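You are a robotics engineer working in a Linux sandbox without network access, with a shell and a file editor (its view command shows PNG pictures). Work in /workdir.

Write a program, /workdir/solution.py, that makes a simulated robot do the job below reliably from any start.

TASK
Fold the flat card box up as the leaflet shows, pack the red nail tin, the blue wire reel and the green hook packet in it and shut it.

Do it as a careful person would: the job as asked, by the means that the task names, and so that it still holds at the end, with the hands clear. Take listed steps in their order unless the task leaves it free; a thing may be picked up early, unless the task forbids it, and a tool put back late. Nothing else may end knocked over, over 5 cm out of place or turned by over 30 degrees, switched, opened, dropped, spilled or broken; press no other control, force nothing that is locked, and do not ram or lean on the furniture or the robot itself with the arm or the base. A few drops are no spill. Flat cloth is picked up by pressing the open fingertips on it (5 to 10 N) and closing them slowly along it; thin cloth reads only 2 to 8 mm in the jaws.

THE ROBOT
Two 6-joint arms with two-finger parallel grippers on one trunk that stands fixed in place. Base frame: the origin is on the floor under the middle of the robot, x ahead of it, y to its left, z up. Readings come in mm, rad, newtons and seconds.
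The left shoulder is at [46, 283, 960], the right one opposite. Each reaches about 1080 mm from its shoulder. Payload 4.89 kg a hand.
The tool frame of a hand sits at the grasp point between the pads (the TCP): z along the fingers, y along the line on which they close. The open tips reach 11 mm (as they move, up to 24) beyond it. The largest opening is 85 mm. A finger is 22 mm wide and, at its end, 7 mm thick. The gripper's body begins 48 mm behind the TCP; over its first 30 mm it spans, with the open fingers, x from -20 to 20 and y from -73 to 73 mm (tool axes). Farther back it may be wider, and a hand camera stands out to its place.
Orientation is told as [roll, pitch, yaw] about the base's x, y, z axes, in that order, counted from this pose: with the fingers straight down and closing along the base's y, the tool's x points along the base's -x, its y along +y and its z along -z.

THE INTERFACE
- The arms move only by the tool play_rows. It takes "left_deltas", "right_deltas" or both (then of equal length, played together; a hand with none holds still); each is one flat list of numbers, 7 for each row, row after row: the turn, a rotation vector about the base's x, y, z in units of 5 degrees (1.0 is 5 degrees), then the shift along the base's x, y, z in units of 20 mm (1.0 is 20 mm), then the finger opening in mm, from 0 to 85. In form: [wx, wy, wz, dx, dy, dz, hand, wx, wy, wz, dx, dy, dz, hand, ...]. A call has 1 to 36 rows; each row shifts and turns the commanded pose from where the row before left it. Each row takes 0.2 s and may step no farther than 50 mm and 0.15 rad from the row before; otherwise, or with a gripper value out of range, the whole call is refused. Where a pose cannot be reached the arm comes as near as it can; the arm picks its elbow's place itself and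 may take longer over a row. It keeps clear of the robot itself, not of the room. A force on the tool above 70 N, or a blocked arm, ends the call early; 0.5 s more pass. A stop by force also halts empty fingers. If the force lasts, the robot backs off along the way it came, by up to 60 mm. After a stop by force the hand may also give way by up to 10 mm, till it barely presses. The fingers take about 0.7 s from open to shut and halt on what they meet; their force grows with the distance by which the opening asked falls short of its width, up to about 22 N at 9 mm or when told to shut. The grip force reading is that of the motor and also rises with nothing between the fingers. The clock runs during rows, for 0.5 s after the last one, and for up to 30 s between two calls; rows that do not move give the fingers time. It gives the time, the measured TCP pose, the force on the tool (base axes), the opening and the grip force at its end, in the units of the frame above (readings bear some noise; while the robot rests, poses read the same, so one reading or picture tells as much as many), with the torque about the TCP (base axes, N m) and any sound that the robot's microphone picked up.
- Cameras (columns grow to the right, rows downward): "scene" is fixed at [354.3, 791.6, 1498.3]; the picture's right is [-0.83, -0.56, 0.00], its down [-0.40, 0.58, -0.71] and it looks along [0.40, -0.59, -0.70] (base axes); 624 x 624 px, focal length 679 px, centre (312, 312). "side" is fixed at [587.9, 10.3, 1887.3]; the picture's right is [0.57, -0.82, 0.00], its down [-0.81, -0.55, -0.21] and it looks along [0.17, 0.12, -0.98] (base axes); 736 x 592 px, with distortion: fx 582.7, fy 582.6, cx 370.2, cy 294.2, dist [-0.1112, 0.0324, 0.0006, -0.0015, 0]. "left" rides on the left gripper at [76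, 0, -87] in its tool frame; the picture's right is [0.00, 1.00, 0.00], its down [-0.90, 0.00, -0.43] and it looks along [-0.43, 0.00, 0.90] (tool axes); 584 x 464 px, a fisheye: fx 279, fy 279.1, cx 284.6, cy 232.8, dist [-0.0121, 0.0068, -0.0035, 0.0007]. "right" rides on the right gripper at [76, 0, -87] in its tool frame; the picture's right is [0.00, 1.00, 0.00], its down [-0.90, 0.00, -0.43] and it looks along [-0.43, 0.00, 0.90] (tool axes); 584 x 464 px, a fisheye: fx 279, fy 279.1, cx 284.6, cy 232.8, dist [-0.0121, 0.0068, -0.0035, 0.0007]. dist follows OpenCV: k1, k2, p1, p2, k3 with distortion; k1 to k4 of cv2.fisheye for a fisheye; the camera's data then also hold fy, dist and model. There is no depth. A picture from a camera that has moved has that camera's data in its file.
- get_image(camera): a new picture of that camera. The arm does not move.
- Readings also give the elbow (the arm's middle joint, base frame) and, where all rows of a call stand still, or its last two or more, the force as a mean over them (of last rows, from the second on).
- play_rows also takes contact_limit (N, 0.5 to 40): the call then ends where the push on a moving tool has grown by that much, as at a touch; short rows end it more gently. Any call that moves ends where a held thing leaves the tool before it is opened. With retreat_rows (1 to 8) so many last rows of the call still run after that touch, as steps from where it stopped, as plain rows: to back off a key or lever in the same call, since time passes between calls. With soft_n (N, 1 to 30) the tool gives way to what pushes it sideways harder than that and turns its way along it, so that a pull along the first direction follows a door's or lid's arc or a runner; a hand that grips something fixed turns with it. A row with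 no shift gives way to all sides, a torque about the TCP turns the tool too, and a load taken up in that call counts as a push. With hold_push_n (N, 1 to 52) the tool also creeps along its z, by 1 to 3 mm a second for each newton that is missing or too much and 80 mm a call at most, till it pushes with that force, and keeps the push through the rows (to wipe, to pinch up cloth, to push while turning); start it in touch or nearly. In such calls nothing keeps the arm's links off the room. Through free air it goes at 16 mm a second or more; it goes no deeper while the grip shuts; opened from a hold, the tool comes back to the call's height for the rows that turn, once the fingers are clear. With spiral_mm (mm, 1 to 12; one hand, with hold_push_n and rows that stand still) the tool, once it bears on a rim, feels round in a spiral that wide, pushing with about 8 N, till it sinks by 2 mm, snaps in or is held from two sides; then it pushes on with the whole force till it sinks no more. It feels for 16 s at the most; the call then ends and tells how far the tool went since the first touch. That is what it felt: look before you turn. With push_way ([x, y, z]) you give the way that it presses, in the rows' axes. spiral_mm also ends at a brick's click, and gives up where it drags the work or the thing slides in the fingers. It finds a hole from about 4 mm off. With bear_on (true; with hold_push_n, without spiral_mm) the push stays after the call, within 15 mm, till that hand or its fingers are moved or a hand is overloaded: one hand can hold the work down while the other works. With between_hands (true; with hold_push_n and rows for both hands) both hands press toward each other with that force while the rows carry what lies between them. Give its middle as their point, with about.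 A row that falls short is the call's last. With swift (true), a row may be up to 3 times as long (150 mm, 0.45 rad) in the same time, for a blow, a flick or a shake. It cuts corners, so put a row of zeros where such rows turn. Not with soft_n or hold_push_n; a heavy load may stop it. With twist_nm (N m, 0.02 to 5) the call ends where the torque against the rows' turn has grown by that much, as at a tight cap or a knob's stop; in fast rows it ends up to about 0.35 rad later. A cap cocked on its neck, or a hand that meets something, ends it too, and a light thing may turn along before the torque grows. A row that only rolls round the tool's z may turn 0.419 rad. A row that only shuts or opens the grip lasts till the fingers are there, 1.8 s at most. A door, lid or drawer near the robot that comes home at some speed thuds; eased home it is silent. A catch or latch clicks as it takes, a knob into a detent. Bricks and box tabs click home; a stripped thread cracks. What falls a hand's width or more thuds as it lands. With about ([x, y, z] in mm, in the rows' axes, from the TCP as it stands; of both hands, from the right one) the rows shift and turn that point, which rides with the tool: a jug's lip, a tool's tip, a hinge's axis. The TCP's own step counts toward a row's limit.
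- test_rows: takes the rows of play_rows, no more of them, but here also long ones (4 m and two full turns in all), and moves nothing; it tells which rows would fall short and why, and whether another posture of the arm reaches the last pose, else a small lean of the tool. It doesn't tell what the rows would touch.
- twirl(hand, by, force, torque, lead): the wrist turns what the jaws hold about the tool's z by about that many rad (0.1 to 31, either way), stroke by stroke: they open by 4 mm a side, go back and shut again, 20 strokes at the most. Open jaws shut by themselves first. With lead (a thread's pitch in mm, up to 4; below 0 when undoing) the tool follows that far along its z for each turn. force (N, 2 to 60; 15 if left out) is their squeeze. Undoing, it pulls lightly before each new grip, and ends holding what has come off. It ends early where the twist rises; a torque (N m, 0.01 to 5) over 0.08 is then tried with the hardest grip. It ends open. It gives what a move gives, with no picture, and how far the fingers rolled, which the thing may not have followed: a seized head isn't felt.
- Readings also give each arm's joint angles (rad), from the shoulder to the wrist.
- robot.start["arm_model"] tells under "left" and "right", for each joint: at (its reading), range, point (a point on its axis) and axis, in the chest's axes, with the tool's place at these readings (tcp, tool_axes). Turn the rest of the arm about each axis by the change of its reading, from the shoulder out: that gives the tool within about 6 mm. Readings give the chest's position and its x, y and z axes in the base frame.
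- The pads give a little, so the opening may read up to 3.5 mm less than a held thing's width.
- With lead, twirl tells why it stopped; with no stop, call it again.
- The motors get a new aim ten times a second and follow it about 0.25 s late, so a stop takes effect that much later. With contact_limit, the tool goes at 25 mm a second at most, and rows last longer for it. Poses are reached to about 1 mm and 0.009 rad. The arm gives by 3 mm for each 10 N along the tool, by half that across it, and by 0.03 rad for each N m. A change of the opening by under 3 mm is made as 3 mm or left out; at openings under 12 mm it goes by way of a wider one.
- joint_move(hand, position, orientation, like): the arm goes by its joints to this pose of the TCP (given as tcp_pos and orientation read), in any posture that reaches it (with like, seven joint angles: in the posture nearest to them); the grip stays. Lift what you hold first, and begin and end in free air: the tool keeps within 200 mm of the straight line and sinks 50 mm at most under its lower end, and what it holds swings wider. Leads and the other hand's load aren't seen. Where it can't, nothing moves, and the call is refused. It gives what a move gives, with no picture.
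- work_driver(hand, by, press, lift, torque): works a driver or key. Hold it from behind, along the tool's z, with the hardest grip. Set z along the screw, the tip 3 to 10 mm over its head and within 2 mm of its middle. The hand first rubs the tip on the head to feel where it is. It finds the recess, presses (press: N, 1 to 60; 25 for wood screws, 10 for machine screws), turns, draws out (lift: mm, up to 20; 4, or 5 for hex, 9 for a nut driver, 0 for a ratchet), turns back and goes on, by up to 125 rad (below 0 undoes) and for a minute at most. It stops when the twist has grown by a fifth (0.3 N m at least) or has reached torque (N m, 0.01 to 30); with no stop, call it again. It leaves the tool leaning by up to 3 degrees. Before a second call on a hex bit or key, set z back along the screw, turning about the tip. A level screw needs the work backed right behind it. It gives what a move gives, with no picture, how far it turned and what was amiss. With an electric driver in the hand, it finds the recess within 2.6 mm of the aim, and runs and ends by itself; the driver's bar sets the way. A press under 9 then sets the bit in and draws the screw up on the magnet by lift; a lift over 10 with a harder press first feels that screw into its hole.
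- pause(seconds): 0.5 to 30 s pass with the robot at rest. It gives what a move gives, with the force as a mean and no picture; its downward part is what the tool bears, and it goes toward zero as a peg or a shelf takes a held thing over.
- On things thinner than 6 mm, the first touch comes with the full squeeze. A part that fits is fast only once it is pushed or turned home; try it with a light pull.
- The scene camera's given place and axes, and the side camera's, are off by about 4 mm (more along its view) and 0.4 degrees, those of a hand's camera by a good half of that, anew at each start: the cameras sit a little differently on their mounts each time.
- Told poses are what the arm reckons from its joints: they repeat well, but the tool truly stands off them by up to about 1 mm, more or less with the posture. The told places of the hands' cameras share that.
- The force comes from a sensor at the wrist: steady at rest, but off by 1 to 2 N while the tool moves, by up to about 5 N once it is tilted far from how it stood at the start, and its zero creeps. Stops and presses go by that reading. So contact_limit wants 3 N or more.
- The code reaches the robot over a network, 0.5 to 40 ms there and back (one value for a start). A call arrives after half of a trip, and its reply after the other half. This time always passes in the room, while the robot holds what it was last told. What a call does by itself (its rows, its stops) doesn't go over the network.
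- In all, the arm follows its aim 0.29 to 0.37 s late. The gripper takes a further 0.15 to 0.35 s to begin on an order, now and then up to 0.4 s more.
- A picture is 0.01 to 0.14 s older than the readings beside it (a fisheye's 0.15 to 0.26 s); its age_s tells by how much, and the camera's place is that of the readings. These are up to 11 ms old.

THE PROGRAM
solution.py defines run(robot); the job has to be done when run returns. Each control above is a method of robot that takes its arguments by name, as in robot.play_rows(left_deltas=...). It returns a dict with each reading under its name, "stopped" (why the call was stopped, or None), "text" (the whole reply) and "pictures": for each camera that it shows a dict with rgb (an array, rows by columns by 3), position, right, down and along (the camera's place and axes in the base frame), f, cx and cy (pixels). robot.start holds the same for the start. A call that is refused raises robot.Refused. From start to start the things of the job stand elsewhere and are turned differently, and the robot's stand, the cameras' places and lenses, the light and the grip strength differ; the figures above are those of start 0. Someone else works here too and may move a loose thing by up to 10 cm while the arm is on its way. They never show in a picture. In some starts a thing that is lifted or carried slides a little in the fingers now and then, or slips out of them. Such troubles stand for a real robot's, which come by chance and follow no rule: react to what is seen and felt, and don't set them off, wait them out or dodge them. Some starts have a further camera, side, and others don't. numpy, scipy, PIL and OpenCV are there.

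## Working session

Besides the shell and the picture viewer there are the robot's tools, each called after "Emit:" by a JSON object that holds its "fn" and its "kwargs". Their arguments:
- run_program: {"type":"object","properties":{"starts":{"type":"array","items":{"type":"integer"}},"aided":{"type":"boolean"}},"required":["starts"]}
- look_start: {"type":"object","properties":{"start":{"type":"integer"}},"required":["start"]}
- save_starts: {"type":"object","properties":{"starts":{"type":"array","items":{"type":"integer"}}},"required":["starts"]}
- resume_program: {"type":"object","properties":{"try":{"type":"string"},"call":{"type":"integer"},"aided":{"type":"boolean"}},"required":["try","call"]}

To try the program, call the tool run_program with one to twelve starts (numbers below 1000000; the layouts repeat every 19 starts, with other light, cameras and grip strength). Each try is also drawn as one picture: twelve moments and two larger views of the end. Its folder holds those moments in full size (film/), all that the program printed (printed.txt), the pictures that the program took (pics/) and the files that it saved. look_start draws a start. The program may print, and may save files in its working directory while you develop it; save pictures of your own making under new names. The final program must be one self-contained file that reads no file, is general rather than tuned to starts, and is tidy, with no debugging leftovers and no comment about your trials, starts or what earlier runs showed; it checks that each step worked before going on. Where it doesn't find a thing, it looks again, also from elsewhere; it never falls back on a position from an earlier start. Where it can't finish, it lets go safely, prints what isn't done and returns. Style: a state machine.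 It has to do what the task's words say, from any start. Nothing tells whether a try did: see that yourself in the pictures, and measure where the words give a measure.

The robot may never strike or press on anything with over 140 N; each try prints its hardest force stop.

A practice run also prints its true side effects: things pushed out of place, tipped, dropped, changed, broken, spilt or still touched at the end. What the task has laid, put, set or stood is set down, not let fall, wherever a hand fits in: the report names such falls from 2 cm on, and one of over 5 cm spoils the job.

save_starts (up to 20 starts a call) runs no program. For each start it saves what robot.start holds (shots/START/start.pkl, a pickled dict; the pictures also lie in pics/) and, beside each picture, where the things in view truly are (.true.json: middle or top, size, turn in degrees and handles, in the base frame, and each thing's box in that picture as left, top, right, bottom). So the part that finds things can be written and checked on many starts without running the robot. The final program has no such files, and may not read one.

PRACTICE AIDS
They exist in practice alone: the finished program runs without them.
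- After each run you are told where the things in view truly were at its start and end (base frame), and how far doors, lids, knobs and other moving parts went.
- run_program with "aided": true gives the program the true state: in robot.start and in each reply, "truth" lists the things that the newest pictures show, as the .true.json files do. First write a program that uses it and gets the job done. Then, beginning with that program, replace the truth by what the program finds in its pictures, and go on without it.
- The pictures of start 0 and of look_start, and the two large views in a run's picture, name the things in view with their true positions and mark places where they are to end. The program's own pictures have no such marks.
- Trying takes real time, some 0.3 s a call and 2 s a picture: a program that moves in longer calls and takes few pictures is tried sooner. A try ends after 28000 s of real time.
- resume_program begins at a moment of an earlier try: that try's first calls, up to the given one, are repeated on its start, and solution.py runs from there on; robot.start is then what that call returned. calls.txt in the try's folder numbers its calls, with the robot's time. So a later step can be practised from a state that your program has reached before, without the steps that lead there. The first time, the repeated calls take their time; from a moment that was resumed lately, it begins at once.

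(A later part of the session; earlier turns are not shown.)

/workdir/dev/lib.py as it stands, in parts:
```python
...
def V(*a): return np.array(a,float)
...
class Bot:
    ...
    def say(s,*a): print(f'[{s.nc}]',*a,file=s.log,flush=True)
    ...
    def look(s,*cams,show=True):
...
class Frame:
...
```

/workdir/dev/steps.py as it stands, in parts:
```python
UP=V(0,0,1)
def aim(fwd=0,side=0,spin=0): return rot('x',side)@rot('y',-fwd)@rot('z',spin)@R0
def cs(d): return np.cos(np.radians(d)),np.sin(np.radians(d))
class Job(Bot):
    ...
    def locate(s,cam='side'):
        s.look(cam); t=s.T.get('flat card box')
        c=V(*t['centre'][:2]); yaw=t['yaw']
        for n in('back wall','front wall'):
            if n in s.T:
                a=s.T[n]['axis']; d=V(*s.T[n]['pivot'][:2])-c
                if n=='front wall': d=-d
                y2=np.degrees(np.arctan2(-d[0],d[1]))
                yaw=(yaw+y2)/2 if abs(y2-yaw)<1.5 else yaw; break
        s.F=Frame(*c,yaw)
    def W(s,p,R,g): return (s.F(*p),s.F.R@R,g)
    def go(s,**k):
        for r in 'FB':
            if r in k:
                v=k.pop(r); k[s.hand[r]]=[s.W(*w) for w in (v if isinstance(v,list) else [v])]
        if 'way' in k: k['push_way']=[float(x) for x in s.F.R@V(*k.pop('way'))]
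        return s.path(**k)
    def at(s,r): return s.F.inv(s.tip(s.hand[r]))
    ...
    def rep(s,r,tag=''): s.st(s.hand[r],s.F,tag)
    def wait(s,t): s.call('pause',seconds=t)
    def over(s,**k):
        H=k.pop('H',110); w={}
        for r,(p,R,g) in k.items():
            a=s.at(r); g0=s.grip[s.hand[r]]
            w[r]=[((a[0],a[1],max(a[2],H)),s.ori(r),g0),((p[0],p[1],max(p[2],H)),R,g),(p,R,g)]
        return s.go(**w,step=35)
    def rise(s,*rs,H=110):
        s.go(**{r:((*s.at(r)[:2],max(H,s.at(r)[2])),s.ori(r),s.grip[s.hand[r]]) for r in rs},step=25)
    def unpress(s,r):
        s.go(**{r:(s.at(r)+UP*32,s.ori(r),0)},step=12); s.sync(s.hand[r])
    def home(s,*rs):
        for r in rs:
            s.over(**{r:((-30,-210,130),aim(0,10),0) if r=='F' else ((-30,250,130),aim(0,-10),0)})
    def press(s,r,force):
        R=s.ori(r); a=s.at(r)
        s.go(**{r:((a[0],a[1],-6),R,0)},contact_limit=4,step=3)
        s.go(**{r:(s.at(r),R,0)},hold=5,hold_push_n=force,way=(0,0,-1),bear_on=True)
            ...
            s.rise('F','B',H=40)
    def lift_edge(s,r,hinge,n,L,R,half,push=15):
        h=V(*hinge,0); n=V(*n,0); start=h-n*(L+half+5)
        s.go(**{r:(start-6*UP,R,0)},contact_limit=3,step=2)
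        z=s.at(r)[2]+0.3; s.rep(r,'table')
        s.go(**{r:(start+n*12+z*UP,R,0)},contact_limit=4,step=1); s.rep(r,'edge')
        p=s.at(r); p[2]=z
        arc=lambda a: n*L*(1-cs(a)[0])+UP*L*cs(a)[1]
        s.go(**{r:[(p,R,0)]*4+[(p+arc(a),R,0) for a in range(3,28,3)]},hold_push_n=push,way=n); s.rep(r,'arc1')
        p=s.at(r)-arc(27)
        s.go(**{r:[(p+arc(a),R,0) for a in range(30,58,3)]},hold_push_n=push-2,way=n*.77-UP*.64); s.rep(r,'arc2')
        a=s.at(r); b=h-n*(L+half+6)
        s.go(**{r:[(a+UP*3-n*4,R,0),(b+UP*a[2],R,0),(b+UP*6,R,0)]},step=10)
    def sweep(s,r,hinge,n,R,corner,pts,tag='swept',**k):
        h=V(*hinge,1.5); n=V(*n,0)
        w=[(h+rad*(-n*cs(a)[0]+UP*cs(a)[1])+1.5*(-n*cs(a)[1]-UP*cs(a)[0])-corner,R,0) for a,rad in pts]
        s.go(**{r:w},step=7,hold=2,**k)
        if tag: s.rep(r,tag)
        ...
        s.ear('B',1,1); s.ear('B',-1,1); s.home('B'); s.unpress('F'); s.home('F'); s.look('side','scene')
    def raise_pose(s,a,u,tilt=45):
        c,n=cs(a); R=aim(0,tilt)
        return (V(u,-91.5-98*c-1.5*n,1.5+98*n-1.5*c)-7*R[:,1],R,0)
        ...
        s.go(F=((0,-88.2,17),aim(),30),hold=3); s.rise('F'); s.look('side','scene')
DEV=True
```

```bash
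cd /workdir; ./L
```

```text
/workdir/runs/015_start5
[1]    T ([733.0, 20.0, 741.0], -1.0, 0) LBE=90.9 LFE=90.6 RFE=90.7
[5]    T ([733.0, 20.0, 741.0], -1.0, 0) LBE=90.9 LFE=90.6 LS=87.4 RBE=91.2 RFE=90.7 RS=89.8
[8] up right tip [  0.3 -97.9  95.6] F [ 0.6 -3.5  2.6] w 0.0 t 247.8
[9]    T ([737.0, 23.0, 741.0], 0.0, 0) FW=82.9 IW=4.8 LBE=90.9 LFE=90.6 LS=87.3 RBE=91.2 RFE=90.7 RS=89.8 WT=5.6
[10] roll 60 right tip [  0.  -78.1  61.7] F [-2.  -4.5  4.8] w 64.4 t 252.1
[11]    T ([737.0, 23.0, 741.0], 0.0, 0) FW=90.5 IW=12.9 LBE=90.9 LFE=90.6 LS=87.3 RBE=91.2 RFE=90.7 RS=89.8 WT=36.8
[12] roll 102 right tip [  0.4 -70.9  43.4] F [-0.1 -3.5  4.8] w 52.1 t 255.1
[13]    T ([737.0, 23.0, 741.0], 0.0, 0) FW=90.5 IW=11.6 LBE=90.9 LFE=90.3 LS=88.8 RBE=91.2 RFE=90.7 RS=89.8 WT=79.4
[14] roll 138 right tip [  0.2 -74.4  32.9] F [-0.  -0.7  5. ] w 35.5 t 257.6
[15]    T ([737.0, 23.0, 741.0], 0.0, 0) FW=88.5 IW=31.2 LBE=90.9 LFE=89.5 LS=90.0 RBE=91.2 RFE=90.3 RS=90.1 WT=97.2
[16]    note ['stopped in row 7 (right hand): the held thing left the tool; the commanded pose is now the measured one']
[17] roll 162 right tip [  0.1 -81.5  21.2] F [-0.8  2.6  4.3] w 22.8 t 261.2
[18]    T ([737.0, 23.0, 741.0], 0.0, 0) FW=88.9 IW=62.3 LBE=90.9 LFE=89.5 LS=90.0 RBE=91.2 RFE=89.6 RS=90.1 WT=97.3
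[19] roll 180 right tip [  0.4 -82.9  21.5] F [-1.3 13.6 10.7] w 18.4 t 263.1
[20]    T ([737.0, 22.0, 741.0], 0.0, 0) FW=88.8 IW=78.9 LBE=90.9 LFE=89.5 LS=89.9 RBE=91.1 RFE=89.5 RS=90.1 WT=85.9
[21] pinch right tip [  0.3 -83.4  21.5] F [-0.7 11.6 10.3] w 17.7 t 265.2
[22]    T ([737.0, 21.0, 741.0], 0.0, 0) FW=88.8 IW=82.8 LBE=90.9 LFE=89.5 LS=89.9 RBE=91.1 RFE=89.5 RS=90.1 WT=83.2
[26]    T ([737.0, 21.0, 741.0], 0.0, 0) FW=51.1 IW=45.8 LBE=90.9 LFE=88.7 LS=87.4 RBE=91.1 RFE=89.2 RS=90.1 WT=55.8
```

```bash
cd /workdir; cat > dev/e3.py <<'E'
def run(robot):
    s=Job(robot); s.locate(); s.rep('F')
    s.go(F=[((0,-85,23),aim(),15),((0,-88.2,25.5),aim(),0)],step=2,hold=5); s.rep('F','pinch'); s.look('side')
    s.go(F=[((0,-88.2,21),aim(),0)],step=2,hold=2); s.rep('F','down'); s.look('side')
    s.go(F=((0,-88.2,21),aim(),30),hold=3); s.rise('F'); s.look('side','scene')
E
./B; sed -n 105,110p runs/015_start5/calls.txt
```

```text
105 257.6 s get_image
106 259.7 s play_rows
107 261.2 s play_rows
108 261.2 s get_image
109 263.1 s play_rows
110 263.1 s get_image
```

Emit:
{"fn": "resume_program", "kwargs": {"try": "015_start5", "call": 107, "aided": true}}

```text
start 5: the program ran to its end; ended at 270 s after 9 calls; force stops 0; side effects: kit box is still touched; picture: runs/016_start5/film.png
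truly, at the start (base frame, mm): flat card box middle [793.0, -33.0, 741.0], turned -2.0 degrees; red nail tin middle [762.0, -495.0, 751.0], turned -174.0 degrees; flat card box inside top [793.0, -31.0, 743.0], turned -2.0 degrees; blue wire reel middle [742.0, -347.0, 751.0], turned -79.0 degrees; green hook packet middle [732.0, 471.0, 751.0], turned -25.0 degrees; flat card box left front ear middle [660.0, -145.0, 741.0], turned to -0.0 degrees (shut 90.0, open 0.0); flat card box inner wall middle [786.0, -210.0, 741.0], turned to -0.0 degrees (shut 90.0, open 0.0); flat card box left lid wing middle [685.0, 207.0, 741.0], turned to 0.0 degrees (shut 90.0, open 0.0); flat card box left back ear middle [670.0, 90.0, 741.0], turned to 0.0 degrees (shut 90.0, open 0.0); flat card box wall top middle [787.0, -181.0, 741.0], turned to -0.0 degrees (shut 90.0, open 0.0); flat card box front wall middle [788.0, -151.0, 741.0], turned to -0.0 degrees (shut 90.0, open 0.0); flat card box lid middle [802.0, 198.0, 741.0], turned to 0.0 degrees (shut 90.0, open 0.0); flat card box left side middle [665.0, -28.0, 741.0], turned to -0.0 degrees (shut 90.0, open 0.0); flat card box back wall middle [798.0, 85.0, 741.0], turned to -0.0 degrees (shut 90.0, open 0.0); flat card box lid flap middle [807.0, 307.0, 741.0], turned to 0.0 degrees (shut 90.0, open 0.0); flat card box right front ear middle [916.0, -155.0, 741.0], turned to -0.0 degrees (shut 90.0, open 0.0)
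truly, at the end (base frame, mm): flat card box middle [739.0, 21.0, 741.0], turned 0.0 degrees; red nail tin middle [762.0, -495.0, 751.0], turned -174.0 degrees; flat card box inside top [739.0, 23.0, 743.0], turned 0.0 degrees; blue wire reel middle [742.0, -347.0, 751.0], turned -79.0 degrees; green hook packet middle [732.0, 471.0, 751.0], turned -25.0 degrees; flat card box back wall middle [738.0, 139.0, 742.0], turned to 0.3 degrees (shut 90.0, open 0.0); flat card box inner wall middle [740.0, -79.0, 802.0], turned to 44.5 degrees (shut 90.0, open 0.0); flat card box right back ear middle [811.0, 109.0, 768.0], turned to 91.1 degrees (shut 90.0, open 0.0); flat card box left back ear middle [665.0, 108.0, 769.0], turned to 90.9 degrees (shut 90.0, open 0.0); flat card box wall top middle [740.0, -103.0, 786.0], turned to 55.9 degrees (shut 90.0, open 0.0); flat card box front wall middle [740.0, -87.0, 762.0], turned to 51.1 degrees (shut 90.0, open 0.0); flat card box right side middle [841.0, 22.0, 768.0], turned to 90.1 degrees (shut 90.0, open 0.0); flat card box left front ear middle [666.0, -68.0, 769.0], turned to 88.9 degrees (shut 90.0, open 0.0); flat card box left side middle [636.0, 20.0, 768.0], turned to 87.4 degrees (shut 90.0, open 0.0); flat card box right front ear middle [812.0, -67.0, 768.0], turned to 89.3 degrees (shut 90.0, open 0.0); flat card box lid middle [737.0, 252.0, 742.0], turned to -0.3 degrees (shut 90.0, open 0.0)
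truly, parts that move: flat card box left front ear turns from 90 (shut) to 0 (open) degrees: -0 at the start, -0 to 90.6 on the way, 88.9 at the end; flat card box inner wall turns from 90 (shut) to 0 (open) degrees: -0 at the start, -0 to 79.7 on the way, 44.5 at the end; flat card box left lid wing turns from 90 (shut) to 0 (open) degrees: 0 at the start, 0 to 0.1 on the way, 0.1 at the end; flat card box left back ear turns from 90 (shut) to 0 (open) degrees: 0 at the start, 0 to 90.9 on the way, 90.9 at the end; flat card box wall top turns from 90 (shut) to 0 (open) degrees: -0 at the start, -0 to 97.3 on the way, 55.9 at the end; flat card box front wall turns from 90 (shut) to 0 (open) degrees: -0 at the start, -0 to 90.5 on the way, 51.1 at the end; flat card box lid turns from 90 (shut) to 0 (open) degrees: 0 at the start, -0.4 to 0 on the way, -0.3 at the end; flat card box left side turns from 90 (shut) to 0 (open) degrees: -0 at the start, -0 to 90 on the way, 87.4 at the end
```

```bash
cd /workdir; ./L
```

```text
/workdir/runs/016_start5
[1]    T ([737.0, 23.0, 741.0], 0.0, 0) FW=88.9 IW=62.3 LBE=90.9 LFE=89.5 LS=90.0 RBE=91.2 RFE=89.6 RS=90.1 WT=97.3
[1]  right tip [ -4.7 -84.6  21.3] F [-0.7  2.6  4.3] w 22.8 t 261.2
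[2] pinch right tip [ -1.8 -86.2  21.3] F [-3.8  7.6 -2.8] w 19.2 t 264.1
[3]    T ([739.0, 21.0, 742.0], 0.0, 0) FW=88.8 IW=75.4 LBE=90.9 LFE=89.5 LS=89.7 RBE=91.1 RFE=89.5 RS=90.1 WT=88.2
[4] down right tip [ -1.7 -86.8  21.2] F [-5.6  5.   4.9] w 18.4 t 265.9
[5]    T ([739.0, 21.0, 741.0], 0.0, 0) FW=88.8 IW=79.7 LBE=90.9 LFE=89.5 LS=89.7 RBE=91.1 RFE=89.5 RS=90.1 WT=85.3
[9]    T ([739.0, 21.0, 741.0], 0.0, 0) FW=51.1 IW=44.5 LBE=90.9 LFE=88.9 LS=87.4 RBE=91.1 RFE=89.3 RS=90.1 WT=55.9
```

```bash
cd /workdir; python3 - <<'E'
s=open('dev/steps.py').read()
a=s.index('    def raise_pose('); b=s.index('DEV=True')
s=s[:a]+'''    def raise_pose(s,a,u=0,tilt=45):
        c,n=cs(a); R=aim(0,tilt)
        return (V(u,-91.5-98*c-1.5*n,1.5+98*n-1.5*c)-7*R[:,1],R,0)
    def roll_pose(s,phi):
        c,n=cs(phi); wt=min(phi*.8,95); ch,nh=cs(wt)
        P=V(0,-91.5+6.6*nh,54.8+6.6*ch)+np.interp(phi,[110,145],[39,54])*V(0,n,c)+1.5*V(0,-c,n); P[2]=max(P[2],6)
        if phi<=64:
            R=aim(0,45); w=np.interp(phi,[0,20],[30,65]); c2=P-7*R[:,1]*np.interp(phi,[35,55],[1,0])
            return (c2-w/2*R[:,1],R,w)
        c1=V(0,-93.3,min(np.interp(phi,[64,120],[32,26]),P[2])); d=P-c1
        return ((P+c1)/2,aim(0,np.degrees(np.arctan2(d[2],d[1]))),np.linalg.norm(d))
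    def front(s):
        s.over(B=((0,40,18),aim(0,-35),0)); s.press('B',40); s.locate()
        s.over(F=((0,-215,8),aim(),0)); s.lift_edge('F',(0,-91.5),(0,1),111.5,aim(),7,push=10,out=False); s.locate()
        s.go(F=[((0,-225,60),aim(0,20),0),((0,-222,12),aim(0,45),0),((0,-195,12),aim(0,45),0)],step=15)
        s.go(F=[s.raise_pose(a) for a in range(15,91,5)],step=10,hold=1); s.rep('F','up'); s.locate()
        for a,b in((0,102),(108,150)):
            s.go(F=[s.roll_pose(p) for p in range(a,b+1,6)],step=5,hold=3); s.rep('F',f'roll {b}'); s.look('side')
        for w in(26,18,10):
            s.go(F=((0,-93.3+w/2,6+(26-w)/8),aim(),w),hold=4,step=3); s.rep('F','close'); s.look('side')
        s.go(F=((0,-88.2,8),aim(),0),hold=6); s.rep('F','pinch'); s.look('side')
        s.go(F=((0,-88.2,8),aim(),30),hold=3); s.rise('F'); s.look('side','scene')
'''+s[b:]
s=s.replace("half,push=15):","half,push=15,out=True):")
s=s.replace("        s.go(**{r:[(a+UP*3-n*4,R,0),(b+UP*a[2],R,0),(b+UP*6,R,0)]},step=10)","        s.go(**{r:[(a+UP*3-n*4,R,0),(b+UP*a[2],R,0),(b+UP*6,R,0)][:3 if out else 2]},step=10)")
a=s.index("        for n in('back wall'"); b=s.index("        s.F=Frame(*c,yaw)")
s=s[:a]+'''        P=[V(*s.T[n]['centre'][:2])-c for n in('lid flap','lid') if n in s.T and abs(s.T[n]['now'])<3]
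        if P:
            y2=np.degrees(np.arctan2(-P[0][0],P[0][1]))
            if abs(y2-yaw)<1: yaw=y2
'''+s[b:]
open('dev/steps.py','w').write(s)
E
cat > dev/e3.py <<'E'
def run(robot):
    s=Job(robot); s.locate(); s.front()
E
./B
```

```text
(no output)
```

Emit:
{"fn": "resume_program", "kwargs": {"try": "014_start5", "call": 90, "aided": true}}

```text
start 5: the program ran to its end; ended at 278 s after 31 calls; force stops 0; side effects: kit box is still touched; picture: runs/017_start5/film.png
truly, at the start (base frame, mm): flat card box middle [793.0, -33.0, 741.0], turned -2.0 degrees; red nail tin middle [762.0, -495.0, 751.0], turned -174.0 degrees; flat card box inside top [793.0, -31.0, 743.0], turned -2.0 degrees; blue wire reel middle [742.0, -347.0, 751.0], turned -79.0 degrees; green hook packet middle [732.0, 471.0, 751.0], turned -25.0 degrees; flat card box left front ear middle [660.0, -145.0, 741.0], turned to -0.0 degrees (shut 90.0, open 0.0); flat card box inner wall middle [786.0, -210.0, 741.0], turned to -0.0 degrees (shut 90.0, open 0.0); flat card box left lid wing middle [685.0, 207.0, 741.0], turned to 0.0 degrees (shut 90.0, open 0.0); flat card box left back ear middle [670.0, 90.0, 741.0], turned to 0.0 degrees (shut 90.0, open 0.0); flat card box wall top middle [787.0, -181.0, 741.0], turned to -0.0 degrees (shut 90.0, open 0.0); flat card box front wall middle [788.0, -151.0, 741.0], turned to -0.0 degrees (shut 90.0, open 0.0); flat card box lid middle [802.0, 198.0, 741.0], turned to 0.0 degrees (shut 90.0, open 0.0); flat card box left side middle [665.0, -28.0, 741.0], turned to -0.0 degrees (shut 90.0, open 0.0); flat card box back wall middle [798.0, 85.0, 741.0], turned to -0.0 degrees (shut 90.0, open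 0.0); flat card box lid flap middle [807.0, 307.0, 741.0], turned to 0.0 degrees (shut 90.0, open 0.0); flat card box right front ear middle [916.0, -155.0, 741.0], turned to -0.0 degrees (shut 90.0, open 0.0)
truly, at the end (base frame, mm): flat card box middle [735.0, 20.0, 741.0], turned -1.0 degrees; red nail tin middle [762.0, -495.0, 751.0], turned -174.0 degrees; flat card box inside top [735.0, 22.0, 743.0], turned -1.0 degrees; blue wire reel middle [742.0, -347.0, 751.0], turned -79.0 degrees; green hook packet middle [732.0, 471.0, 751.0], turned -25.0 degrees; flat card box back wall middle [738.0, 138.0, 741.0], turned to 0.3 degrees (shut 90.0, open 0.0); flat card box right back ear middle [809.0, 106.0, 768.0], turned to 91.2 degrees (shut 90.0, open 0.0); flat card box left back ear middle [664.0, 110.0, 769.0], turned to 90.9 degrees (shut 90.0, open 0.0); flat card box right side middle [837.0, 18.0, 768.0], turned to 89.8 degrees (shut 90.0, open 0.0); flat card box left side middle [632.0, 22.0, 768.0], turned to 87.3 degrees (shut 90.0, open 0.0); flat card box left front ear middle [660.0, -66.0, 769.0], turned to 90.6 degrees (shut 90.0, open 0.0); flat card box right front ear middle [806.0, -69.0, 768.0], turned to 90.7 degrees (shut 90.0, open 0.0); flat card box front wall middle [733.0, -98.0, 742.0], turned to 0.3 degrees (shut 90.0, open 0.0); flat card box wall top middle [732.0, -128.0, 742.0], turned to -0.0 degrees (shut 90.0, open 0.0); flat card box inner wall middle [731.0, -157.0, 742.0], turned to -0.1 degrees (shut 90.0, open 0.0); flat card box lid middle [740.0, 251.0, 742.0], turned to -0.3 degrees (shut 90.0, open 0.0)
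truly, parts that move: flat card box left front ear turns from 90 (shut) to 0 (open) degrees: -0 at the start, -0 to 90.6 on the way, 90.6 at the end; flat card box inner wall turns from 90 (shut) to 0 (open) degrees: -0 at the start, -0.1 to -0 on the way, -0.1 at the end; flat card box left lid wing turns from 90 (shut) to 0 (open) degrees: 0 at the start, 0 to 0.1 on the way, 0.1 at the end; flat card box left back ear turns from 90 (shut) to 0 (open) degrees: 0 at the start, 0 to 90.9 on the way, 90.9 at the end; flat card box wall top turns from 90 (shut) to 0 (open) degrees: -0 at the start, -0 to 0.1 on the way, -0 at the end; flat card box front wall turns from 90 (shut) to 0 (open) degrees: -0 at the start, -0 to 0.4 on the way, 0.3 at the end; flat card box lid turns from 90 (shut) to 0 (open) degrees: 0 at the start, -0.3 to 0 on the way, -0.3 at the end; flat card box left side turns from 90 (shut) to 0 (open) degrees: -0 at the start, -0 to 87.4 on the way, 87.3 at the end
```

```bash
cd /workdir; ./L | sed 's/[LR]BE=[0-9.]* //g'
```

```text
/workdir/runs/017_start5
[1]    T ([733.0, 20.0, 741.0], -1.0, 0) LFE=90.6 RFE=90.7
[5]    T ([734.0, 20.0, 741.0], -1.0, 0) LFE=90.6 LS=87.4 RFE=90.7 RS=89.8
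[7] table right tip [   0.8 -214.5   -0. ] F [-1.  -1.1  0.8] w 0.0 t 239.7
[8] edge right tip [   0.3 -208.4   -0.2] F [-0.8 -2.5  0.6] w 0.0 t 242.3
[9] arc1 right tip [  -0.1 -194.3   50.8] F [ 0.1 -0.5 -0.5] w 0.0 t 245.6
[10] arc2 right tip [   0.3 -135.1   76.5] F [-0.1 -0.2 -0.4] w 0.0 t 248.3
[12]    T ([735.0, 20.0, 741.0], -1.0, 0) LFE=90.6 LS=87.4 RFE=90.7 RS=89.8
[14] up right tip [ -0.8 -98.   94.5] F [-0.9 -2.2  2.3] w 0.0 t 257.4
[15]    T ([735.0, 20.0, 741.0], -1.0, 0) LFE=90.6 LS=87.4 RFE=90.7 RS=89.8
[16] roll 102 right tip [ -0.9 -70.5  38.7] F [ 0.1 -1.7  0.8] w 51.7 t 263.3
[17]    T ([735.0, 20.0, 741.0], -1.0, 0) LFE=90.6 LS=87.3 RFE=90.7 RS=89.8
[18] roll 150 right tip [ -0.9 -74.7   8.6] F [-0.1 -0.5 -1. ] w 36.5 t 266.6
[19]    T ([735.0, 20.0, 741.0], -1.0, 0) LFE=90.6 LS=87.3 RFE=90.7 RS=89.8
[20] close right tip [ -0.5 -80.1   6.1] F [-0.2 -0.5 -0.1] w 26.4 t 268.6
[21]    T ([735.0, 20.0, 741.0], -1.0, 0) LFE=90.6 LS=87.3 RFE=90.7 RS=89.8
[22] close right tip [ -0.2 -84.6   7.5] F [ 0.3 -0.2 -0.6] w 18.4 t 270.5
[23]    T ([735.0, 20.0, 741.0], -1.0, 0) LFE=90.6 LS=87.3 RFE=90.7 RS=89.8
[24] close right tip [  0.2 -88.7   8.2] F [ 0.2 -0.5 -0.8] w 10.4 t 272.4
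[25]    T ([735.0, 20.0, 741.0], -1.0, 0) LFE=90.6 LS=87.3 RFE=90.7 RS=89.8
[26] pinch right tip [ -0.5 -88.7   8.5] F [ 0.3 -0.1 -1. ] w 0.0 t 274.9
[27]    T ([735.0, 20.0, 741.0], -1.0, 0) LFE=90.6 LS=87.3 RFE=90.7 RS=89.8
[31]    T ([735.0, 20.0, 741.0], -1.0, 0) LFE=90.6 LS=87.3 RFE=90.7 RS=89.8
```

```bash
cd /workdir; python3 - <<'E'
s=open('dev/steps.py').read()
s=s.replace("s.over(F=((0,-215,8),aim(),0)); s.lift_edge('F',(0,-91.5),(0,1),111.5,aim(),7,push=10,out=False)","s.over(F=((0,-219,8),aim(0,0,90),0)); s.lift_edge('F',(0,-91.5),(0,1),111.5,aim(0,0,90),11,push=15,out=False)")
s=s.replace("[(p+arc(a),R,0) for a in range(3,28,3)]","[(p+arc(a),R,0) for a in np.linspace(0,27,int(L/6)+2)[1:]]")
s=s.replace("[(p+arc(a),R,0) for a in range(30,58,3)]","[(p+arc(a),R,0) for a in np.linspace(27,57,int(L/6)+3)[1:]]")
open('dev/steps.py','w').write(s)
E
./B
```

```text
(no output)
```

Emit:
{"fn": "resume_program", "kwargs": {"try": "014_start5", "call": 90, "aided": true}}

```text
start 5: the program ran to its end; ended at 287 s after 31 calls; force stops 0; side effects: kit box is still touched; picture: runs/018_start5/film.png
truly, at the start (base frame, mm): flat card box middle [793.0, -33.0, 741.0], turned -2.0 degrees; red nail tin middle [762.0, -495.0, 751.0], turned -174.0 degrees; flat card box inside top [793.0, -31.0, 743.0], turned -2.0 degrees; blue wire reel middle [742.0, -347.0, 751.0], turned -79.0 degrees; green hook packet middle [732.0, 471.0, 751.0], turned -25.0 degrees; flat card box left front ear middle [660.0, -145.0, 741.0], turned to -0.0 degrees (shut 90.0, open 0.0); flat card box inner wall middle [786.0, -210.0, 741.0], turned to -0.0 degrees (shut 90.0, open 0.0); flat card box left lid wing middle [685.0, 207.0, 741.0],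 turned to 0.0 degrees (shut 90.0, open 0.0); flat card box left back ear middle [670.0, 90.0, 741.0], turned to 0.0 degrees (shut 90.0, open 0.0); flat card box wall top middle [787.0, -181.0, 741.0], turned to -0.0 degrees (shut 90.0, open 0.0); flat card box front wall middle [788.0, -151.0, 741.0], turned to -0.0 degrees (shut 90.0, open 0.0); flat card box lid middle [802.0, 198.0, 741.0], turned to 0.0 degrees (shut 90.0, open 0.0); flat card box left side middle [665.0, -28.0, 741.0], turned to -0.0 degrees (shut 90.0, open 0.0); flat card box back wall middle [798.0, 85.0, 741.0], turned to -0.0 degrees (shut 90.0, open 0.0); flat card box lid flap middle [807.0, 307.0, 741.0], turned to 0.0 degrees (shut 90.0, open 0.0); flat card box right front ear middle [916.0, -155.0, 741.0], turned to -0.0 degrees (shut 90.0, open 0.0)
truly, at the end (base frame, mm): flat card box middle [735.0, 21.0, 741.0], turned -1.0 degrees; red nail tin middle [762.0, -495.0, 751.0], turned -174.0 degrees; flat card box inside top [735.0, 22.0, 743.0], turned -1.0 degrees; blue wire reel middle [742.0, -347.0, 751.0], turned -79.0 degrees; green hook packet middle [732.0, 471.0, 751.0], turned -25.0 degrees; flat card box back wall middle [738.0, 139.0, 741.0], turned to 0.3 degrees (shut 90.0, open 0.0); flat card box right back ear middle [810.0, 107.0, 768.0], turned to 91.2 degrees (shut 90.0, open 0.0); flat card box left back ear middle [664.0, 110.0, 769.0], turned to 90.9 degrees (shut 90.0, open 0.0); flat card box right side middle [837.0, 18.0, 768.0], turned to 89.8 degrees (shut 90.0, open 0.0); flat card box left side middle [633.0, 23.0, 768.0], turned to 87.3 degrees (shut 90.0, open 0.0); flat card box right front ear middle [806.0, -69.0, 768.0], turned to 90.7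 degrees (shut 90.0, open 0.0); flat card box left front ear middle [660.0, -66.0, 769.0], turned to 90.6 degrees (shut 90.0, open 0.0); flat card box front wall middle [733.0, -97.0, 744.0], turned to 4.9 degrees (shut 90.0, open 0.0); flat card box inner wall middle [732.0, -149.0, 767.0], turned to 0.4 degrees (shut 90.0, open 0.0); flat card box wall top middle [732.0, -126.0, 748.0], turned to 34.8 degrees (shut 90.0, open 0.0); flat card box lid middle [740.0, 252.0, 742.0], turned to -0.2 degrees (shut 90.0, open 0.0)
truly, parts that move: flat card box left front ear turns from 90 (shut) to 0 (open) degrees: -0 at the start, -0 to 90.6 on the way, 90.6 at the end; flat card box inner wall turns from 90 (shut) to 0 (open) degrees: -0 at the start, -0.5 to 14.3 on the way, 0.4 at the end; flat card box left lid wing turns from 90 (shut) to 0 (open) degrees: 0 at the start, 0 to 0.1 on the way, 0.1 at the end; flat card box left back ear turns from 90 (shut) to 0 (open) degrees: 0 at the start, 0 to 90.9 on the way, 90.9 at the end; flat card box wall top turns from 90 (shut) to 0 (open) degrees: -0 at the start, -0 to 73 on the way, 34.8 at the end; flat card box front wall turns from 90 (shut) to 0 (open) degrees: -0 at the start, -0 to 23.3 on the way, 4.9 at the end; flat card box lid turns from 90 (shut) to 0 (open) degrees: 0 at the start, -0.2 to 0 on the way, -0.2 at the end; flat card box left side turns from 90 (shut) to 0 (open) degrees: -0 at the start, -0 to 87.4 on the way, 87.3 at the end
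```

```bash
cd /workdir; ./L | sed 's/[LR]BE=[0-9.]* //g'
```

```text
/workdir/runs/018_start5
[1]    T ([733.0, 20.0, 741.0], -1.0, 0) LFE=90.6 RFE=90.7
[5]    T ([734.0, 20.0, 741.0], -1.0, 0) LFE=90.6 LS=87.4 RFE=90.7 RS=89.8
[7] table right tip [   0.3 -219.2   -0.2] F [-0.6 -0.6  1.3] w 0.0 t 242.0
[8] edge right tip [   0.7 -213.5   -0.4] F [-0.3 -1.7  0.1] w 0.0 t 244.5
[9] arc1 right tip [   1.1 -195.9   51.6] F [ 0.7 -8.   1.6] w 0.0 t 249.8
[10] arc2 right tip [  -0.1 -135.2   77.2] F [-0.2 -2.8 -0.6] w 0.0 t 254.5
[12]    T ([735.0, 21.0, 741.0], -1.0, 0) FW=4.3 LFE=90.6 LS=87.4 RFE=90.7 RS=89.8 WT=34.7
[14] up right tip [  0.2 -96.9  94.3] F [-1.2 -1.5  2.3] w 0.0 t 265.9
[15]    T ([735.0, 21.0, 741.0], -1.0, 0) FW=4.9 LFE=90.6 LS=87.4 RFE=90.7 RS=89.8 WT=34.8
[16] roll 102 right tip [  0.6 -69.4  38.1] F [ 0.1 -2.1  1. ] w 51.7 t 271.8
[17]    T ([735.0, 21.0, 741.0], -1.0, 0) FW=4.9 LFE=90.6 LS=87.3 RFE=90.7 RS=89.8 WT=34.8
[18] roll 150 right tip [  0.4 -73.9   7.8] F [-0.2 -0.1 -0.4] w 36.5 t 275.1
[19]    T ([735.0, 21.0, 741.0], -1.0, 0) FW=4.9 LFE=90.6 LS=87.3 RFE=90.7 RS=89.8 WT=34.8
[20] close right tip [  0.7 -79.3   5.9] F [ 0.2 -0.2 -0.3] w 26.4 t 277.0
[21]    T ([735.0, 21.0, 741.0], -1.0, 0) FW=4.9 LFE=90.6 LS=87.3 RFE=90.7 RS=89.8 WT=34.8
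[22] close right tip [  0.4 -82.8   7. ] F [-0.1 -0.9 -0.2] w 18.4 t 278.9
[23]    T ([735.0, 21.0, 741.0], -1.0, 0) FW=4.9 LFE=90.6 LS=87.3 RFE=90.7 RS=89.8 WT=34.8
[24] close right tip [  0.6 -87.6   8. ] F [-0.5 -0.4 -0.3] w 10.4 t 280.8
[25]    T ([735.0, 21.0, 741.0], -1.0, 0) FW=4.9 LFE=90.6 LS=87.3 RFE=90.7 RS=89.8 WT=34.8
[26] pinch right tip [  1.  -87.5   8.1] F [-0.4 -0.5 -0.3] w 0.0 t 283.3
[27]    T ([735.0, 21.0, 741.0], -1.0, 0) FW=4.9 LFE=90.6 LS=87.3 RFE=90.7 RS=89.8 WT=34.8
[31]    T ([735.0, 21.0, 741.0], -1.0, 0) FW=4.9 LFE=90.6 LS=87.3 RFE=90.7 RS=89.8 WT=34.8
```

```bash
cd /workdir; python3 - <<'E'
s=open('dev/steps.py').read()
a=s.index("        s.over(F=((0,-219,8)"); b=s.index("        for a,b in((0,102)")
s=s[:a]+'''        u=-93; R=aim(0,45)
        s.over(F=((u,-245,-30),R,0))
        s.go(F=[s.raise_pose(a,u) for a in range(-14,56,6)]+[s.raise_pose(a,np.interp(a,[55,80],[u,0])) for a in range(60,91,5)],step=10,hold=1); s.rep('F','up'); s.locate()
'''+s[b:]
open('dev/steps.py','w').write(s)
E
./B
```

```text
(no output)
```

Emit:
{"fn": "resume_program", "kwargs": {"try": "014_start5", "call": 90, "aided": true}}

```text
start 5: the program ran to its end; ended at 272 s after 26 calls; force stops 0; side effects: kit box is still touched; picture: runs/019_start5/film.png
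truly, at the start (base frame, mm): flat card box middle [793.0, -33.0, 741.0], turned -2.0 degrees; red nail tin middle [762.0, -495.0, 751.0], turned -174.0 degrees; flat card box inside top [793.0, -31.0, 743.0], turned -2.0 degrees; blue wire reel middle [742.0, -347.0, 751.0], turned -79.0 degrees; green hook packet middle [732.0, 471.0, 751.0], turned -25.0 degrees; flat card box left front ear middle [660.0, -145.0, 741.0], turned to -0.0 degrees (shut 90.0, open 0.0); flat card box inner wall middle [786.0, -210.0, 741.0], turned to -0.0 degrees (shut 90.0, open 0.0); flat card box left lid wing middle [685.0, 207.0, 741.0], turned to 0.0 degrees (shut 90.0, open 0.0); flat card box left back ear middle [670.0, 90.0, 741.0], turned to 0.0 degrees (shut 90.0, open 0.0); flat card box wall top middle [787.0, -181.0, 741.0], turned to -0.0 degrees (shut 90.0, open 0.0); flat card box front wall middle [788.0, -151.0, 741.0], turned to -0.0 degrees (shut 90.0, open 0.0); flat card box lid middle [802.0, 198.0, 741.0], turned to 0.0 degrees (shut 90.0, open 0.0); flat card box left side middle [665.0, -28.0, 741.0], turned to -0.0 degrees (shut 90.0, open 0.0); flat card box back wall middle [798.0, 85.0, 741.0], turned to -0.0 degrees (shut 90.0, open 0.0); flat card box lid flap middle [807.0, 307.0, 741.0], turned to 0.0 degrees (shut 90.0, open 0.0); flat card box right front ear middle [916.0, -155.0, 741.0], turned to -0.0 degrees (shut 90.0, open 0.0)
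truly, at the end (base frame, mm): flat card box middle [735.0, 20.0, 741.0], turned -1.0 degrees; red nail tin middle [762.0, -495.0, 751.0], turned -174.0 degrees; flat card box inside top [735.0, 22.0, 743.0], turned -1.0 degrees; blue wire reel middle [742.0, -347.0, 751.0], turned -79.0 degrees; green hook packet middle [732.0, 471.0, 751.0], turned -25.0 degrees; flat card box back wall middle [738.0, 138.0, 742.0], turned to 0.3 degrees (shut 90.0, open 0.0); flat card box wall top middle [733.0, -68.0, 795.0], turned to 77.5 degrees (shut 90.0, open 0.0); flat card box right back ear middle [809.0, 106.0, 768.0], turned to 91.2 degrees (shut 90.0, open 0.0); flat card box left back ear middle [664.0, 109.0, 768.0], turned to 90.9 degrees (shut 90.0, open 0.0); flat card box inner wall middle [733.0, -65.0, 770.0], turned to 101.5 degrees (shut 90.0, open 0.0); flat card box front wall middle [733.0, -72.0, 768.0], turned to 89.6 degrees (shut 90.0, open 0.0); flat card box right side middle [837.0, 18.0, 768.0], turned to 90.1 degrees (shut 90.0, open 0.0); flat card box left side middle [633.0, 22.0, 768.0], turned to 89.2 degrees (shut 90.0, open 0.0); flat card box right front ear middle [805.0, -70.0, 768.0], turned to 89.6 degrees (shut 90.0, open 0.0); flat card box left front ear middle [661.0, -67.0, 768.0], turned to 89.6 degrees (shut 90.0, open 0.0); flat card box lid middle [740.0, 251.0, 742.0], turned to -0.3 degrees (shut 90.0, open 0.0)
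truly, parts that move: flat card box left front ear turns from 90 (shut) to 0 (open) degrees: -0 at the start, -0 to 90.6 on the way, 89.6 at the end; flat card box inner wall turns from 90 (shut) to 0 (open) degrees: -0 at the start, -0 to 108.8 on the way, 101.5 at the end; flat card box left lid wing turns from 90 (shut) to 0 (open) degrees: 0 at the start, 0 to 0.1 on the way, 0.1 at the end; flat card box left back ear turns from 90 (shut) to 0 (open) degrees: 0 at the start, 0 to 90.9 on the way, 90.9 at the end; flat card box wall top turns from 90 (shut) to 0 (open) degrees: -0 at the start, -0 to 98 on the way, 77.5 at the end; flat card box front wall turns from 90 (shut) to 0 (open) degrees: -0 at the start, -0 to 90.5 on the way, 89.6 at the end; flat card box lid turns from 90 (shut) to 0 (open) degrees: 0 at the start, -0.3 to 0 on the way, -0.3 at the end; flat card box left side turns from 90 (shut) to 0 (open) degrees: -0 at the start, -0 to 90 on the way, 89.2 at the end
```

```bash
cd /workdir; ./L | sed 's/[LR][FB]E=[0-9.]* //g'
```

```text
/workdir/runs/019_start5
[1]    T ([733.0, 20.0, 741.0], -1.0, 0) RFE=90.7
[5]    T ([734.0, 20.0, 741.0], -1.0, 0) LS=87.4 RS=89.8
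[8] up right tip [  0.3 -98.3  94.5] F [-0.8 -4.1  2.7] w 0.0 t 249.3
[9]    T ([735.0, 20.0, 741.0], -1.0, 0) FW=84.5 IW=4.7 LS=87.4 RS=89.8 WT=5.5
[10] roll 102 right tip [  0.3 -69.7  40.3] F [-0.7 -3.2  4. ] w 51.7 t 255.3
[11]    T ([735.0, 20.0, 741.0], -1.0, 0) FW=90.5 IW=11.2 LS=89.0 RS=89.8 WT=85.6
[12]    note ['stopped in row 9 (right hand): the held thing left the tool; the commanded pose is now the measured one']
[13] roll 150 right tip [  0.4 -75.2  10.3] F [-0.3 -2.   5.6] w 35.5 t 259.8
[14]    T ([735.0, 20.0, 741.0], -1.0, 0) FW=90.5 IW=50.0 LS=90.0 RS=90.1 WT=98.0
[15] close right tip [  0.5 -79.5   8.9] F [0.3 1.4 6. ] w 27.2 t 261.8
[16]    T ([735.0, 20.0, 741.0], -1.0, 0) FW=90.1 IW=60.6 LS=90.0 RS=90.1 WT=97.4
[17] close right tip [  0.5 -82.3   9.3] F [-0.3  4.3  3.6] w 22.4 t 263.6
[18]    T ([735.0, 20.0, 741.0], -1.0, 0) FW=88.8 IW=77.3 LS=89.4 RS=90.1 WT=86.8
[19] close right tip [  0.4 -86.8   9.6] F [0.7 4.2 3.1] w 13.1 t 266.2
[20]    T ([735.0, 20.0, 741.0], -1.0, 0) FW=89.5 IW=104.9 LS=89.3 RS=90.1 WT=70.2
[21] pinch right tip [  0.7 -88.8   9.5] F [0.4 1.  4. ] w 9.1 t 268.7
[22]    T ([735.0, 20.0, 741.0], -1.0, 0) FW=90.0 IW=108.8 LS=89.3 RS=90.1 WT=71.4
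[26]    T ([735.0, 20.0, 741.0], -1.0, 0) FW=89.6 IW=101.5 LS=89.2 RS=90.1 WT=77.5
```

```bash
cd /workdir
python3 - <<'E'
s=open('dev/steps.py').read()
s=s.replace("DEV=True",'''    def seat(s):
        s.over(F=((0,-88.2,70),aim(),0)); s.go(F=((0,-88.2,50),aim(),0),contact_limit=4,step=2); s.rep('F','top'); s.look('side')
        s.go(F=(s.at('F'),aim(),0),hold=8,hold_push_n=20,way=(0,0,-1)); s.rep('F','seat'); s.say(s.last['text'][-300:]); s.look('side')
        s.unpress('F'); s.look('side')
    def crease(s,sw,top,t,r=32):
        sw([(a,r) for a in list(range(100,top,9))+[top]]); s.look('side'); s.wait(t)
        sw([(a,r) for a in range(top-10,69,-10)],tag=None)
    def flap(s,top=165,t=8):
        R=aim(0,0,-90)
        s.over(F=((0,215,18),aim(0,35),0),H=100); s.press('F',40); s.locate()
        s.over(B=((0,380,8),R,0))
        s.lift_edge('B',(0,317.6),(0,-1),45,R,11); s.locate()
        sw=lambda pts,**k: s.sweep('B',(0,317.6),(0,-1),R,V(0,-11,0),pts,**k)
        sw([(10,45),(30,39),(50,35),(70,33),(80,32),(90,32)],tag=None); s.crease(sw,top,t)
        s.rise('B'); s.look('side')
    def wings(s,top=160,t=8):
        R=aim(0,-10); v=255
        s.over(B=((158,v,8),R,0))
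        s.lift_edge('B',(97,v),(-1,0),44,R,11); s.locate()
        sw=lambda pts,**k: s.sweep('B',(97,v),(-1,0),R,V(-11,0,0),pts,**k)
        sw([(10,44),(30,39),(50,35),(70,33),(80,32),(90,32)],tag=None); s.crease(sw,top,t)
        s.rise('B'); s.look('side')
        R=aim(35,-10); c=-11*R[:,0]
        s.over(B=((-170,v,-25),R,0))
        sw=lambda pts,**k: s.sweep('B',(-97,v),(1,0),R,c,pts,**k)
        sw([(-22,50),(-20,36)]+[(a,32) for a in range(0,91,10)],tag=None); s.crease(sw,top,t)
        s.rise('B'); s.look('side')
DEV=True''')
open('dev/steps.py','w').write(s)
E
cat > dev/e3.py <<'E'
def run(robot):
    s=Job(robot); s.locate(); s.seat(); s.home('F'); s.unpress('B'); s.over(B=((-30,400,130),aim(0,-10),0)); s.flap(); s.wings(); s.over(B=((-30,400,130),aim(0,-10),0)); s.unpress('F'); s.home('F'); s.look('side','scene')
E
./B; tail -3 runs/019_start5/calls.txt; ls runs/019_start5
```

```text
114 272.3 s play_rows
115 272.3 s get_image
116 272.3 s get_image
calls.txt
film
film.png
log.txt
pics
printed.txt
solution.py
```

Emit:
{"fn": "resume_program", "kwargs": {"try": "019_start5", "call": 114, "aided": true}}

```text
start 5: the program ran to its end; ended at 398 s after 56 calls; force stops 0; side effects: none; picture: runs/020_start5/film.png
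truly, at the start (base frame, mm): flat card box middle [793.0, -33.0, 741.0], turned -2.0 degrees; red nail tin middle [762.0, -495.0, 751.0], turned -174.0 degrees; flat card box inside top [793.0, -31.0, 743.0], turned -2.0 degrees; blue wire reel middle [742.0, -347.0, 751.0], turned -79.0 degrees; green hook packet middle [732.0, 471.0, 751.0], turned -25.0 degrees; flat card box left front ear middle [660.0, -145.0, 741.0], turned to -0.0 degrees (shut 90.0, open 0.0); flat card box inner wall middle [786.0, -210.0, 741.0], turned to -0.0 degrees (shut 90.0, open 0.0); flat card box left lid wing middle [685.0, 207.0, 741.0], turned to 0.0 degrees (shut 90.0, open 0.0); flat card box left back ear middle [670.0, 90.0, 741.0], turned to 0.0 degrees (shut 90.0, open 0.0); flat card box wall top middle [787.0, -181.0, 741.0], turned to -0.0 degrees (shut 90.0, open 0.0); flat card box front wall middle [788.0, -151.0, 741.0], turned to -0.0 degrees (shut 90.0, open 0.0); flat card box lid middle [802.0, 198.0, 741.0], turned to 0.0 degrees (shut 90.0, open 0.0); flat card box left side middle [665.0, -28.0, 741.0], turned to -0.0 degrees (shut 90.0, open 0.0); flat card box back wall middle [798.0, 85.0, 741.0], turned to -0.0 degrees (shut 90.0, open 0.0); flat card box lid flap middle [807.0, 307.0, 741.0], turned to 0.0 degrees (shut 90.0, open 0.0); flat card box right front ear middle [916.0, -155.0, 741.0], turned to -0.0 degrees (shut 90.0, open 0.0)
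truly, at the end (base frame, mm): flat card box middle [736.0, 21.0, 742.0], turned -1.0 degrees; red nail tin middle [762.0, -495.0, 751.0], turned -174.0 degrees; flat card box inside top [736.0, 22.0, 743.0], turned -1.0 degrees; blue wire reel middle [742.0, -347.0, 751.0], turned -79.0 degrees; green hook packet middle [732.0, 471.0, 751.0], turned -25.0 degrees; flat card box lid flap middle [743.0, 334.0, 763.0], turned to 100.0 degrees (shut 90.0, open 0.0); flat card box wall top middle [734.0, -68.0, 795.0], turned to 86.2 degrees (shut 90.0, open 0.0); flat card box front wall middle [734.0, -71.0, 768.0], turned to 89.5 degrees (shut 90.0, open 0.0); flat card box inner wall middle [734.0, -64.0, 769.0], turned to 93.0 degrees (shut 90.0, open 0.0); flat card box left front ear middle [661.0, -66.0, 769.0], turned to 89.6 degrees (shut 90.0, open 0.0); flat card box right front ear middle [806.0, -69.0, 768.0], turned to 89.6 degrees (shut 90.0, open 0.0); flat card box left lid wing middle [646.0, 257.0, 762.0], turned to 94.9 degrees (shut 90.0, open 0.0); flat card box lid middle [741.0, 252.0, 741.0], turned to 0.1 degrees (shut 90.0, open 0.0); flat card box right lid wing middle [835.0, 253.0, 762.0], turned to 98.2 degrees (shut 90.0, open 0.0); flat card box left side middle [634.0, 23.0, 768.0], turned to 89.0 degrees (shut 90.0, open 0.0); flat card box right side middle [837.0, 18.0, 768.0], turned to 90.0 degrees (shut 90.0, open 0.0)
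truly, parts that move: flat card box left front ear turns from 90 (shut) to 0 (open) degrees: -0 at the start, -0 to 90.6 on the way, 89.6 at the end; flat card box inner wall turns from 90 (shut) to 0 (open) degrees: -0 at the start, -0 to 108.8 on the way, 93 at the end; flat card box left lid wing turns from 90 (shut) to 0 (open) degrees: 0 at the start, 0 to 160.9 on the way, 94.9 at the end; flat card box left back ear turns from 90 (shut) to 0 (open) degrees: 0 at the start, 0 to 90.9 on the way, 90.8 at the end; flat card box wall top turns from 90 (shut) to 0 (open) degrees: -0 at the start, -0 to 98 on the way, 86.2 at the end; flat card box front wall turns from 90 (shut) to 0 (open) degrees: -0 at the start, -0 to 90.5 on the way, 89.5 at the end; flat card box lid turns from 90 (shut) to 0 (open) degrees: 0 at the start, -0.3 to 0.2 on the way, 0.1 at the end; flat card box left side turns from 90 (shut) to 0 (open) degrees: -0 at the start, -0 to 90 on the way, 89 at the end
```

```bash
cd /workdir; ./L | sed 's/[LR][FB]E=[0-9.]* //g; s/[LR]S=[0-9.]* //g'
```

```text
/workdir/runs/020_start5
[1]    T ([735.0, 20.0, 741.0], -1.0, 0) FW=89.6 IW=101.5 WT=77.5
[3]    note ['heard: click, click']
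[3] top right tip [  0.4 -87.9  56.6] F [-0.3 -0.5  0.9] w 0.0 t 276.3
[4]    T ([735.0, 20.0, 741.0], -1.0, 0) FW=89.5 IW=98.1 WT=81.0
[5] seat right tip [  0.8 -87.1  55.6] F [-3.  -0.8 18.2] w 0.0 t 278.8
[5] 0
right_grasp_force: 32.3
right_joint angles: [0.304, 0.81, 0.0, 1.276, 2.087, 1.567, 0.328]
right_elbow: [351.8, -321.0, 1252.9]
right joints allow a turn about the tool's z of: [2.618, -3.316]
chest position: [-1.5, 0.0, 960.0]
chest axes: [[1.0, 0.0, 0.0017], [0.0, 1.0, 0.0], [-0.0017, 0.0, 1.0]]
[6]    T ([735.0, 20.0, 741.0], -1.0, 0) FW=90.4 IW=93.1 WT=86.1
[8]    T ([735.0, 20.0, 741.0], -1.0, 0) FW=89.5 IW=92.9 WT=86.3
[15]    T ([735.0, 20.0, 742.0], -1.0, 0) IW=92.9 WT=86.3
[17] table left tip [  0.3 379.2  -0.8] F [-0.7 -0.4  0.4] w 0.0 t 303.1
[18] edge left tip [  0.6 373.8  -0.6] F [-0.6  0.9 -0.8] w 0.0 t 305.4
[19] arc1 left tip [  0.7 368.9  20. ] F [-2.4 11.3  0. ] w 0.0 t 308.5
[20] arc2 left tip [  0.9 351.4  39. ] F [-4.6  8.3  6.1] w 0.0 t 311.0
[22]    T ([735.0, 20.0, 742.0], -1.0, 0) IW=92.9 LF=27.5 WT=86.3
[24] swept left tip [  0.3 295.1   9.7] F [0.  2.5 1.3] w 0.0 t 319.3
[25]    T ([735.0, 20.0, 742.0], -1.0, 0) IW=92.9 LF=167.3 WT=86.3
[29]    T ([735.0, 20.0, 742.0], -1.0, 0) IW=92.9 LF=100.1 WT=86.3
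[31] table left tip [158.3 251.4   0.2] F [-0.6 -0.4 -0.7] w 0.0 t 338.1
[32] edge left tip [152.8 253.2   0.2] F [ 1.3 -1.3 -0.8] w 0.0 t 340.3
[33] arc1 left tip [147.3 253.1  21.4] F [10.5 -2.  -2. ] w 0.0 t 343.4
[34] arc2 left tip [129.8 253.2  39.3] F [ 9.2 -0.6  4.2] w 0.0 t 345.9
[36]    T ([735.0, 21.0, 742.0], -1.0, 0) IW=93.0 LF=100.1 RLW=28.0 WT=86.3
[38] swept left tip [ 75.6 254.8  11.3] F [ 3.7 -1.4  2. ] w 0.0 t 354.0
[39]    T ([735.0, 21.0, 742.0], -1.0, 0) IW=93.0 LF=100.1 RLW=164.4 WT=86.3
[43]    T ([735.0, 21.0, 742.0], -1.0, 0) IW=93.0 LF=100.1 RLW=98.3 WT=86.3
[46] swept left tip [-82.4 253.4  10.9] F [-12.1   0.9  16.7] w 0.0 t 377.7
[47]    T ([735.0, 21.0, 742.0], -1.0, 0) IW=93.0 LLW=150.2 LF=100.0 RLW=98.2 WT=86.3
[51]    T ([736.0, 21.0, 742.0], -1.0, 0) IW=93.0 LLW=94.9 LF=100.0 RLW=98.2 WT=86.2
[56]    T ([736.0, 21.0, 742.0], -1.0, 0) FW=89.5 IW=93.0 LLW=94.9 LF=100.0 RLW=98.2 WT=86.2
```

```bash
cd /workdir
python3 - <<'E'
s=open('dev/steps.py').read()
s=s.replace("DEV=True",'''    def lid_pose(s,bw,lid,u=0,r=158,tilt=None):
        c,n=cs(bw); H=V(u,91.5+53.1*c,1.5+53.1*n); c,n=cs(bw+lid); N=V(0,n,-c)
        P=H+r*V(0,c,n)+1.5*N; R=aim(0,np.interp(bw+lid,[100,170],[-45,0]) if tilt is None else tilt)
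        k=-7*R[:,1] if N@R[:,1]>0 else 7*R[:,1]
        return (P-k*min(1,abs(N@R[:,1])*6),R,0)
    def shut(s):
        s.over(F=((0,-89,72),aim(0,45),0)); s.go(F=((0,-89,50),aim(0,45),0),contact_limit=4,step=2); s.rep('F')
        s.go(F=(s.at('F'),aim(0,45),0),hold=5,hold_push_n=15,way=(0,0,-1),bear_on=True); s.locate()
        u=-91
        s.over(B=((u,360,-32),aim(0,-45),0))
        s.go(B=[s.lid_pose(a,0,u) for a in range(-7,56,4)]+[s.lid_pose(a,0,np.interp(a,[55,80],[u,0])) for a in range(57,91,3)],step=15,hold=1); s.rep('B','up'); s.locate()
        s.go(B=[s.lid_pose(90,a,r=np.interp(a,[0,60],[158,140])) for a in range(0,66,5)],step=15,hold=1); s.rep('B','65'); s.look('side')
        s.unpress('F'); s.home('F'); s.locate()
        for a0,a1 in((68,77),(80,90)):
            s.go(B=[s.lid_pose(90,a,r=140) for a in np.linspace(a0,a1,6)],step=5,hold=2); s.rep('B',a1); s.look('side','scene')
        s.wait(10)
        s.go(B=(s.at('B')+UP*60,aim(),0),step=4); s.home('B'); s.look('side','scene')
DEV=True''')
open('dev/steps.py','w').write(s)
E
cat > dev/e3.py <<'E'
def run(robot):
    s=Job(robot); s.locate(); s.shut()
E
./B; tail -3 runs/020_start5/calls.txt
```

```text
168 398.2 s play_rows
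169 398.2 s get_image
170 398.3 s get_image
```

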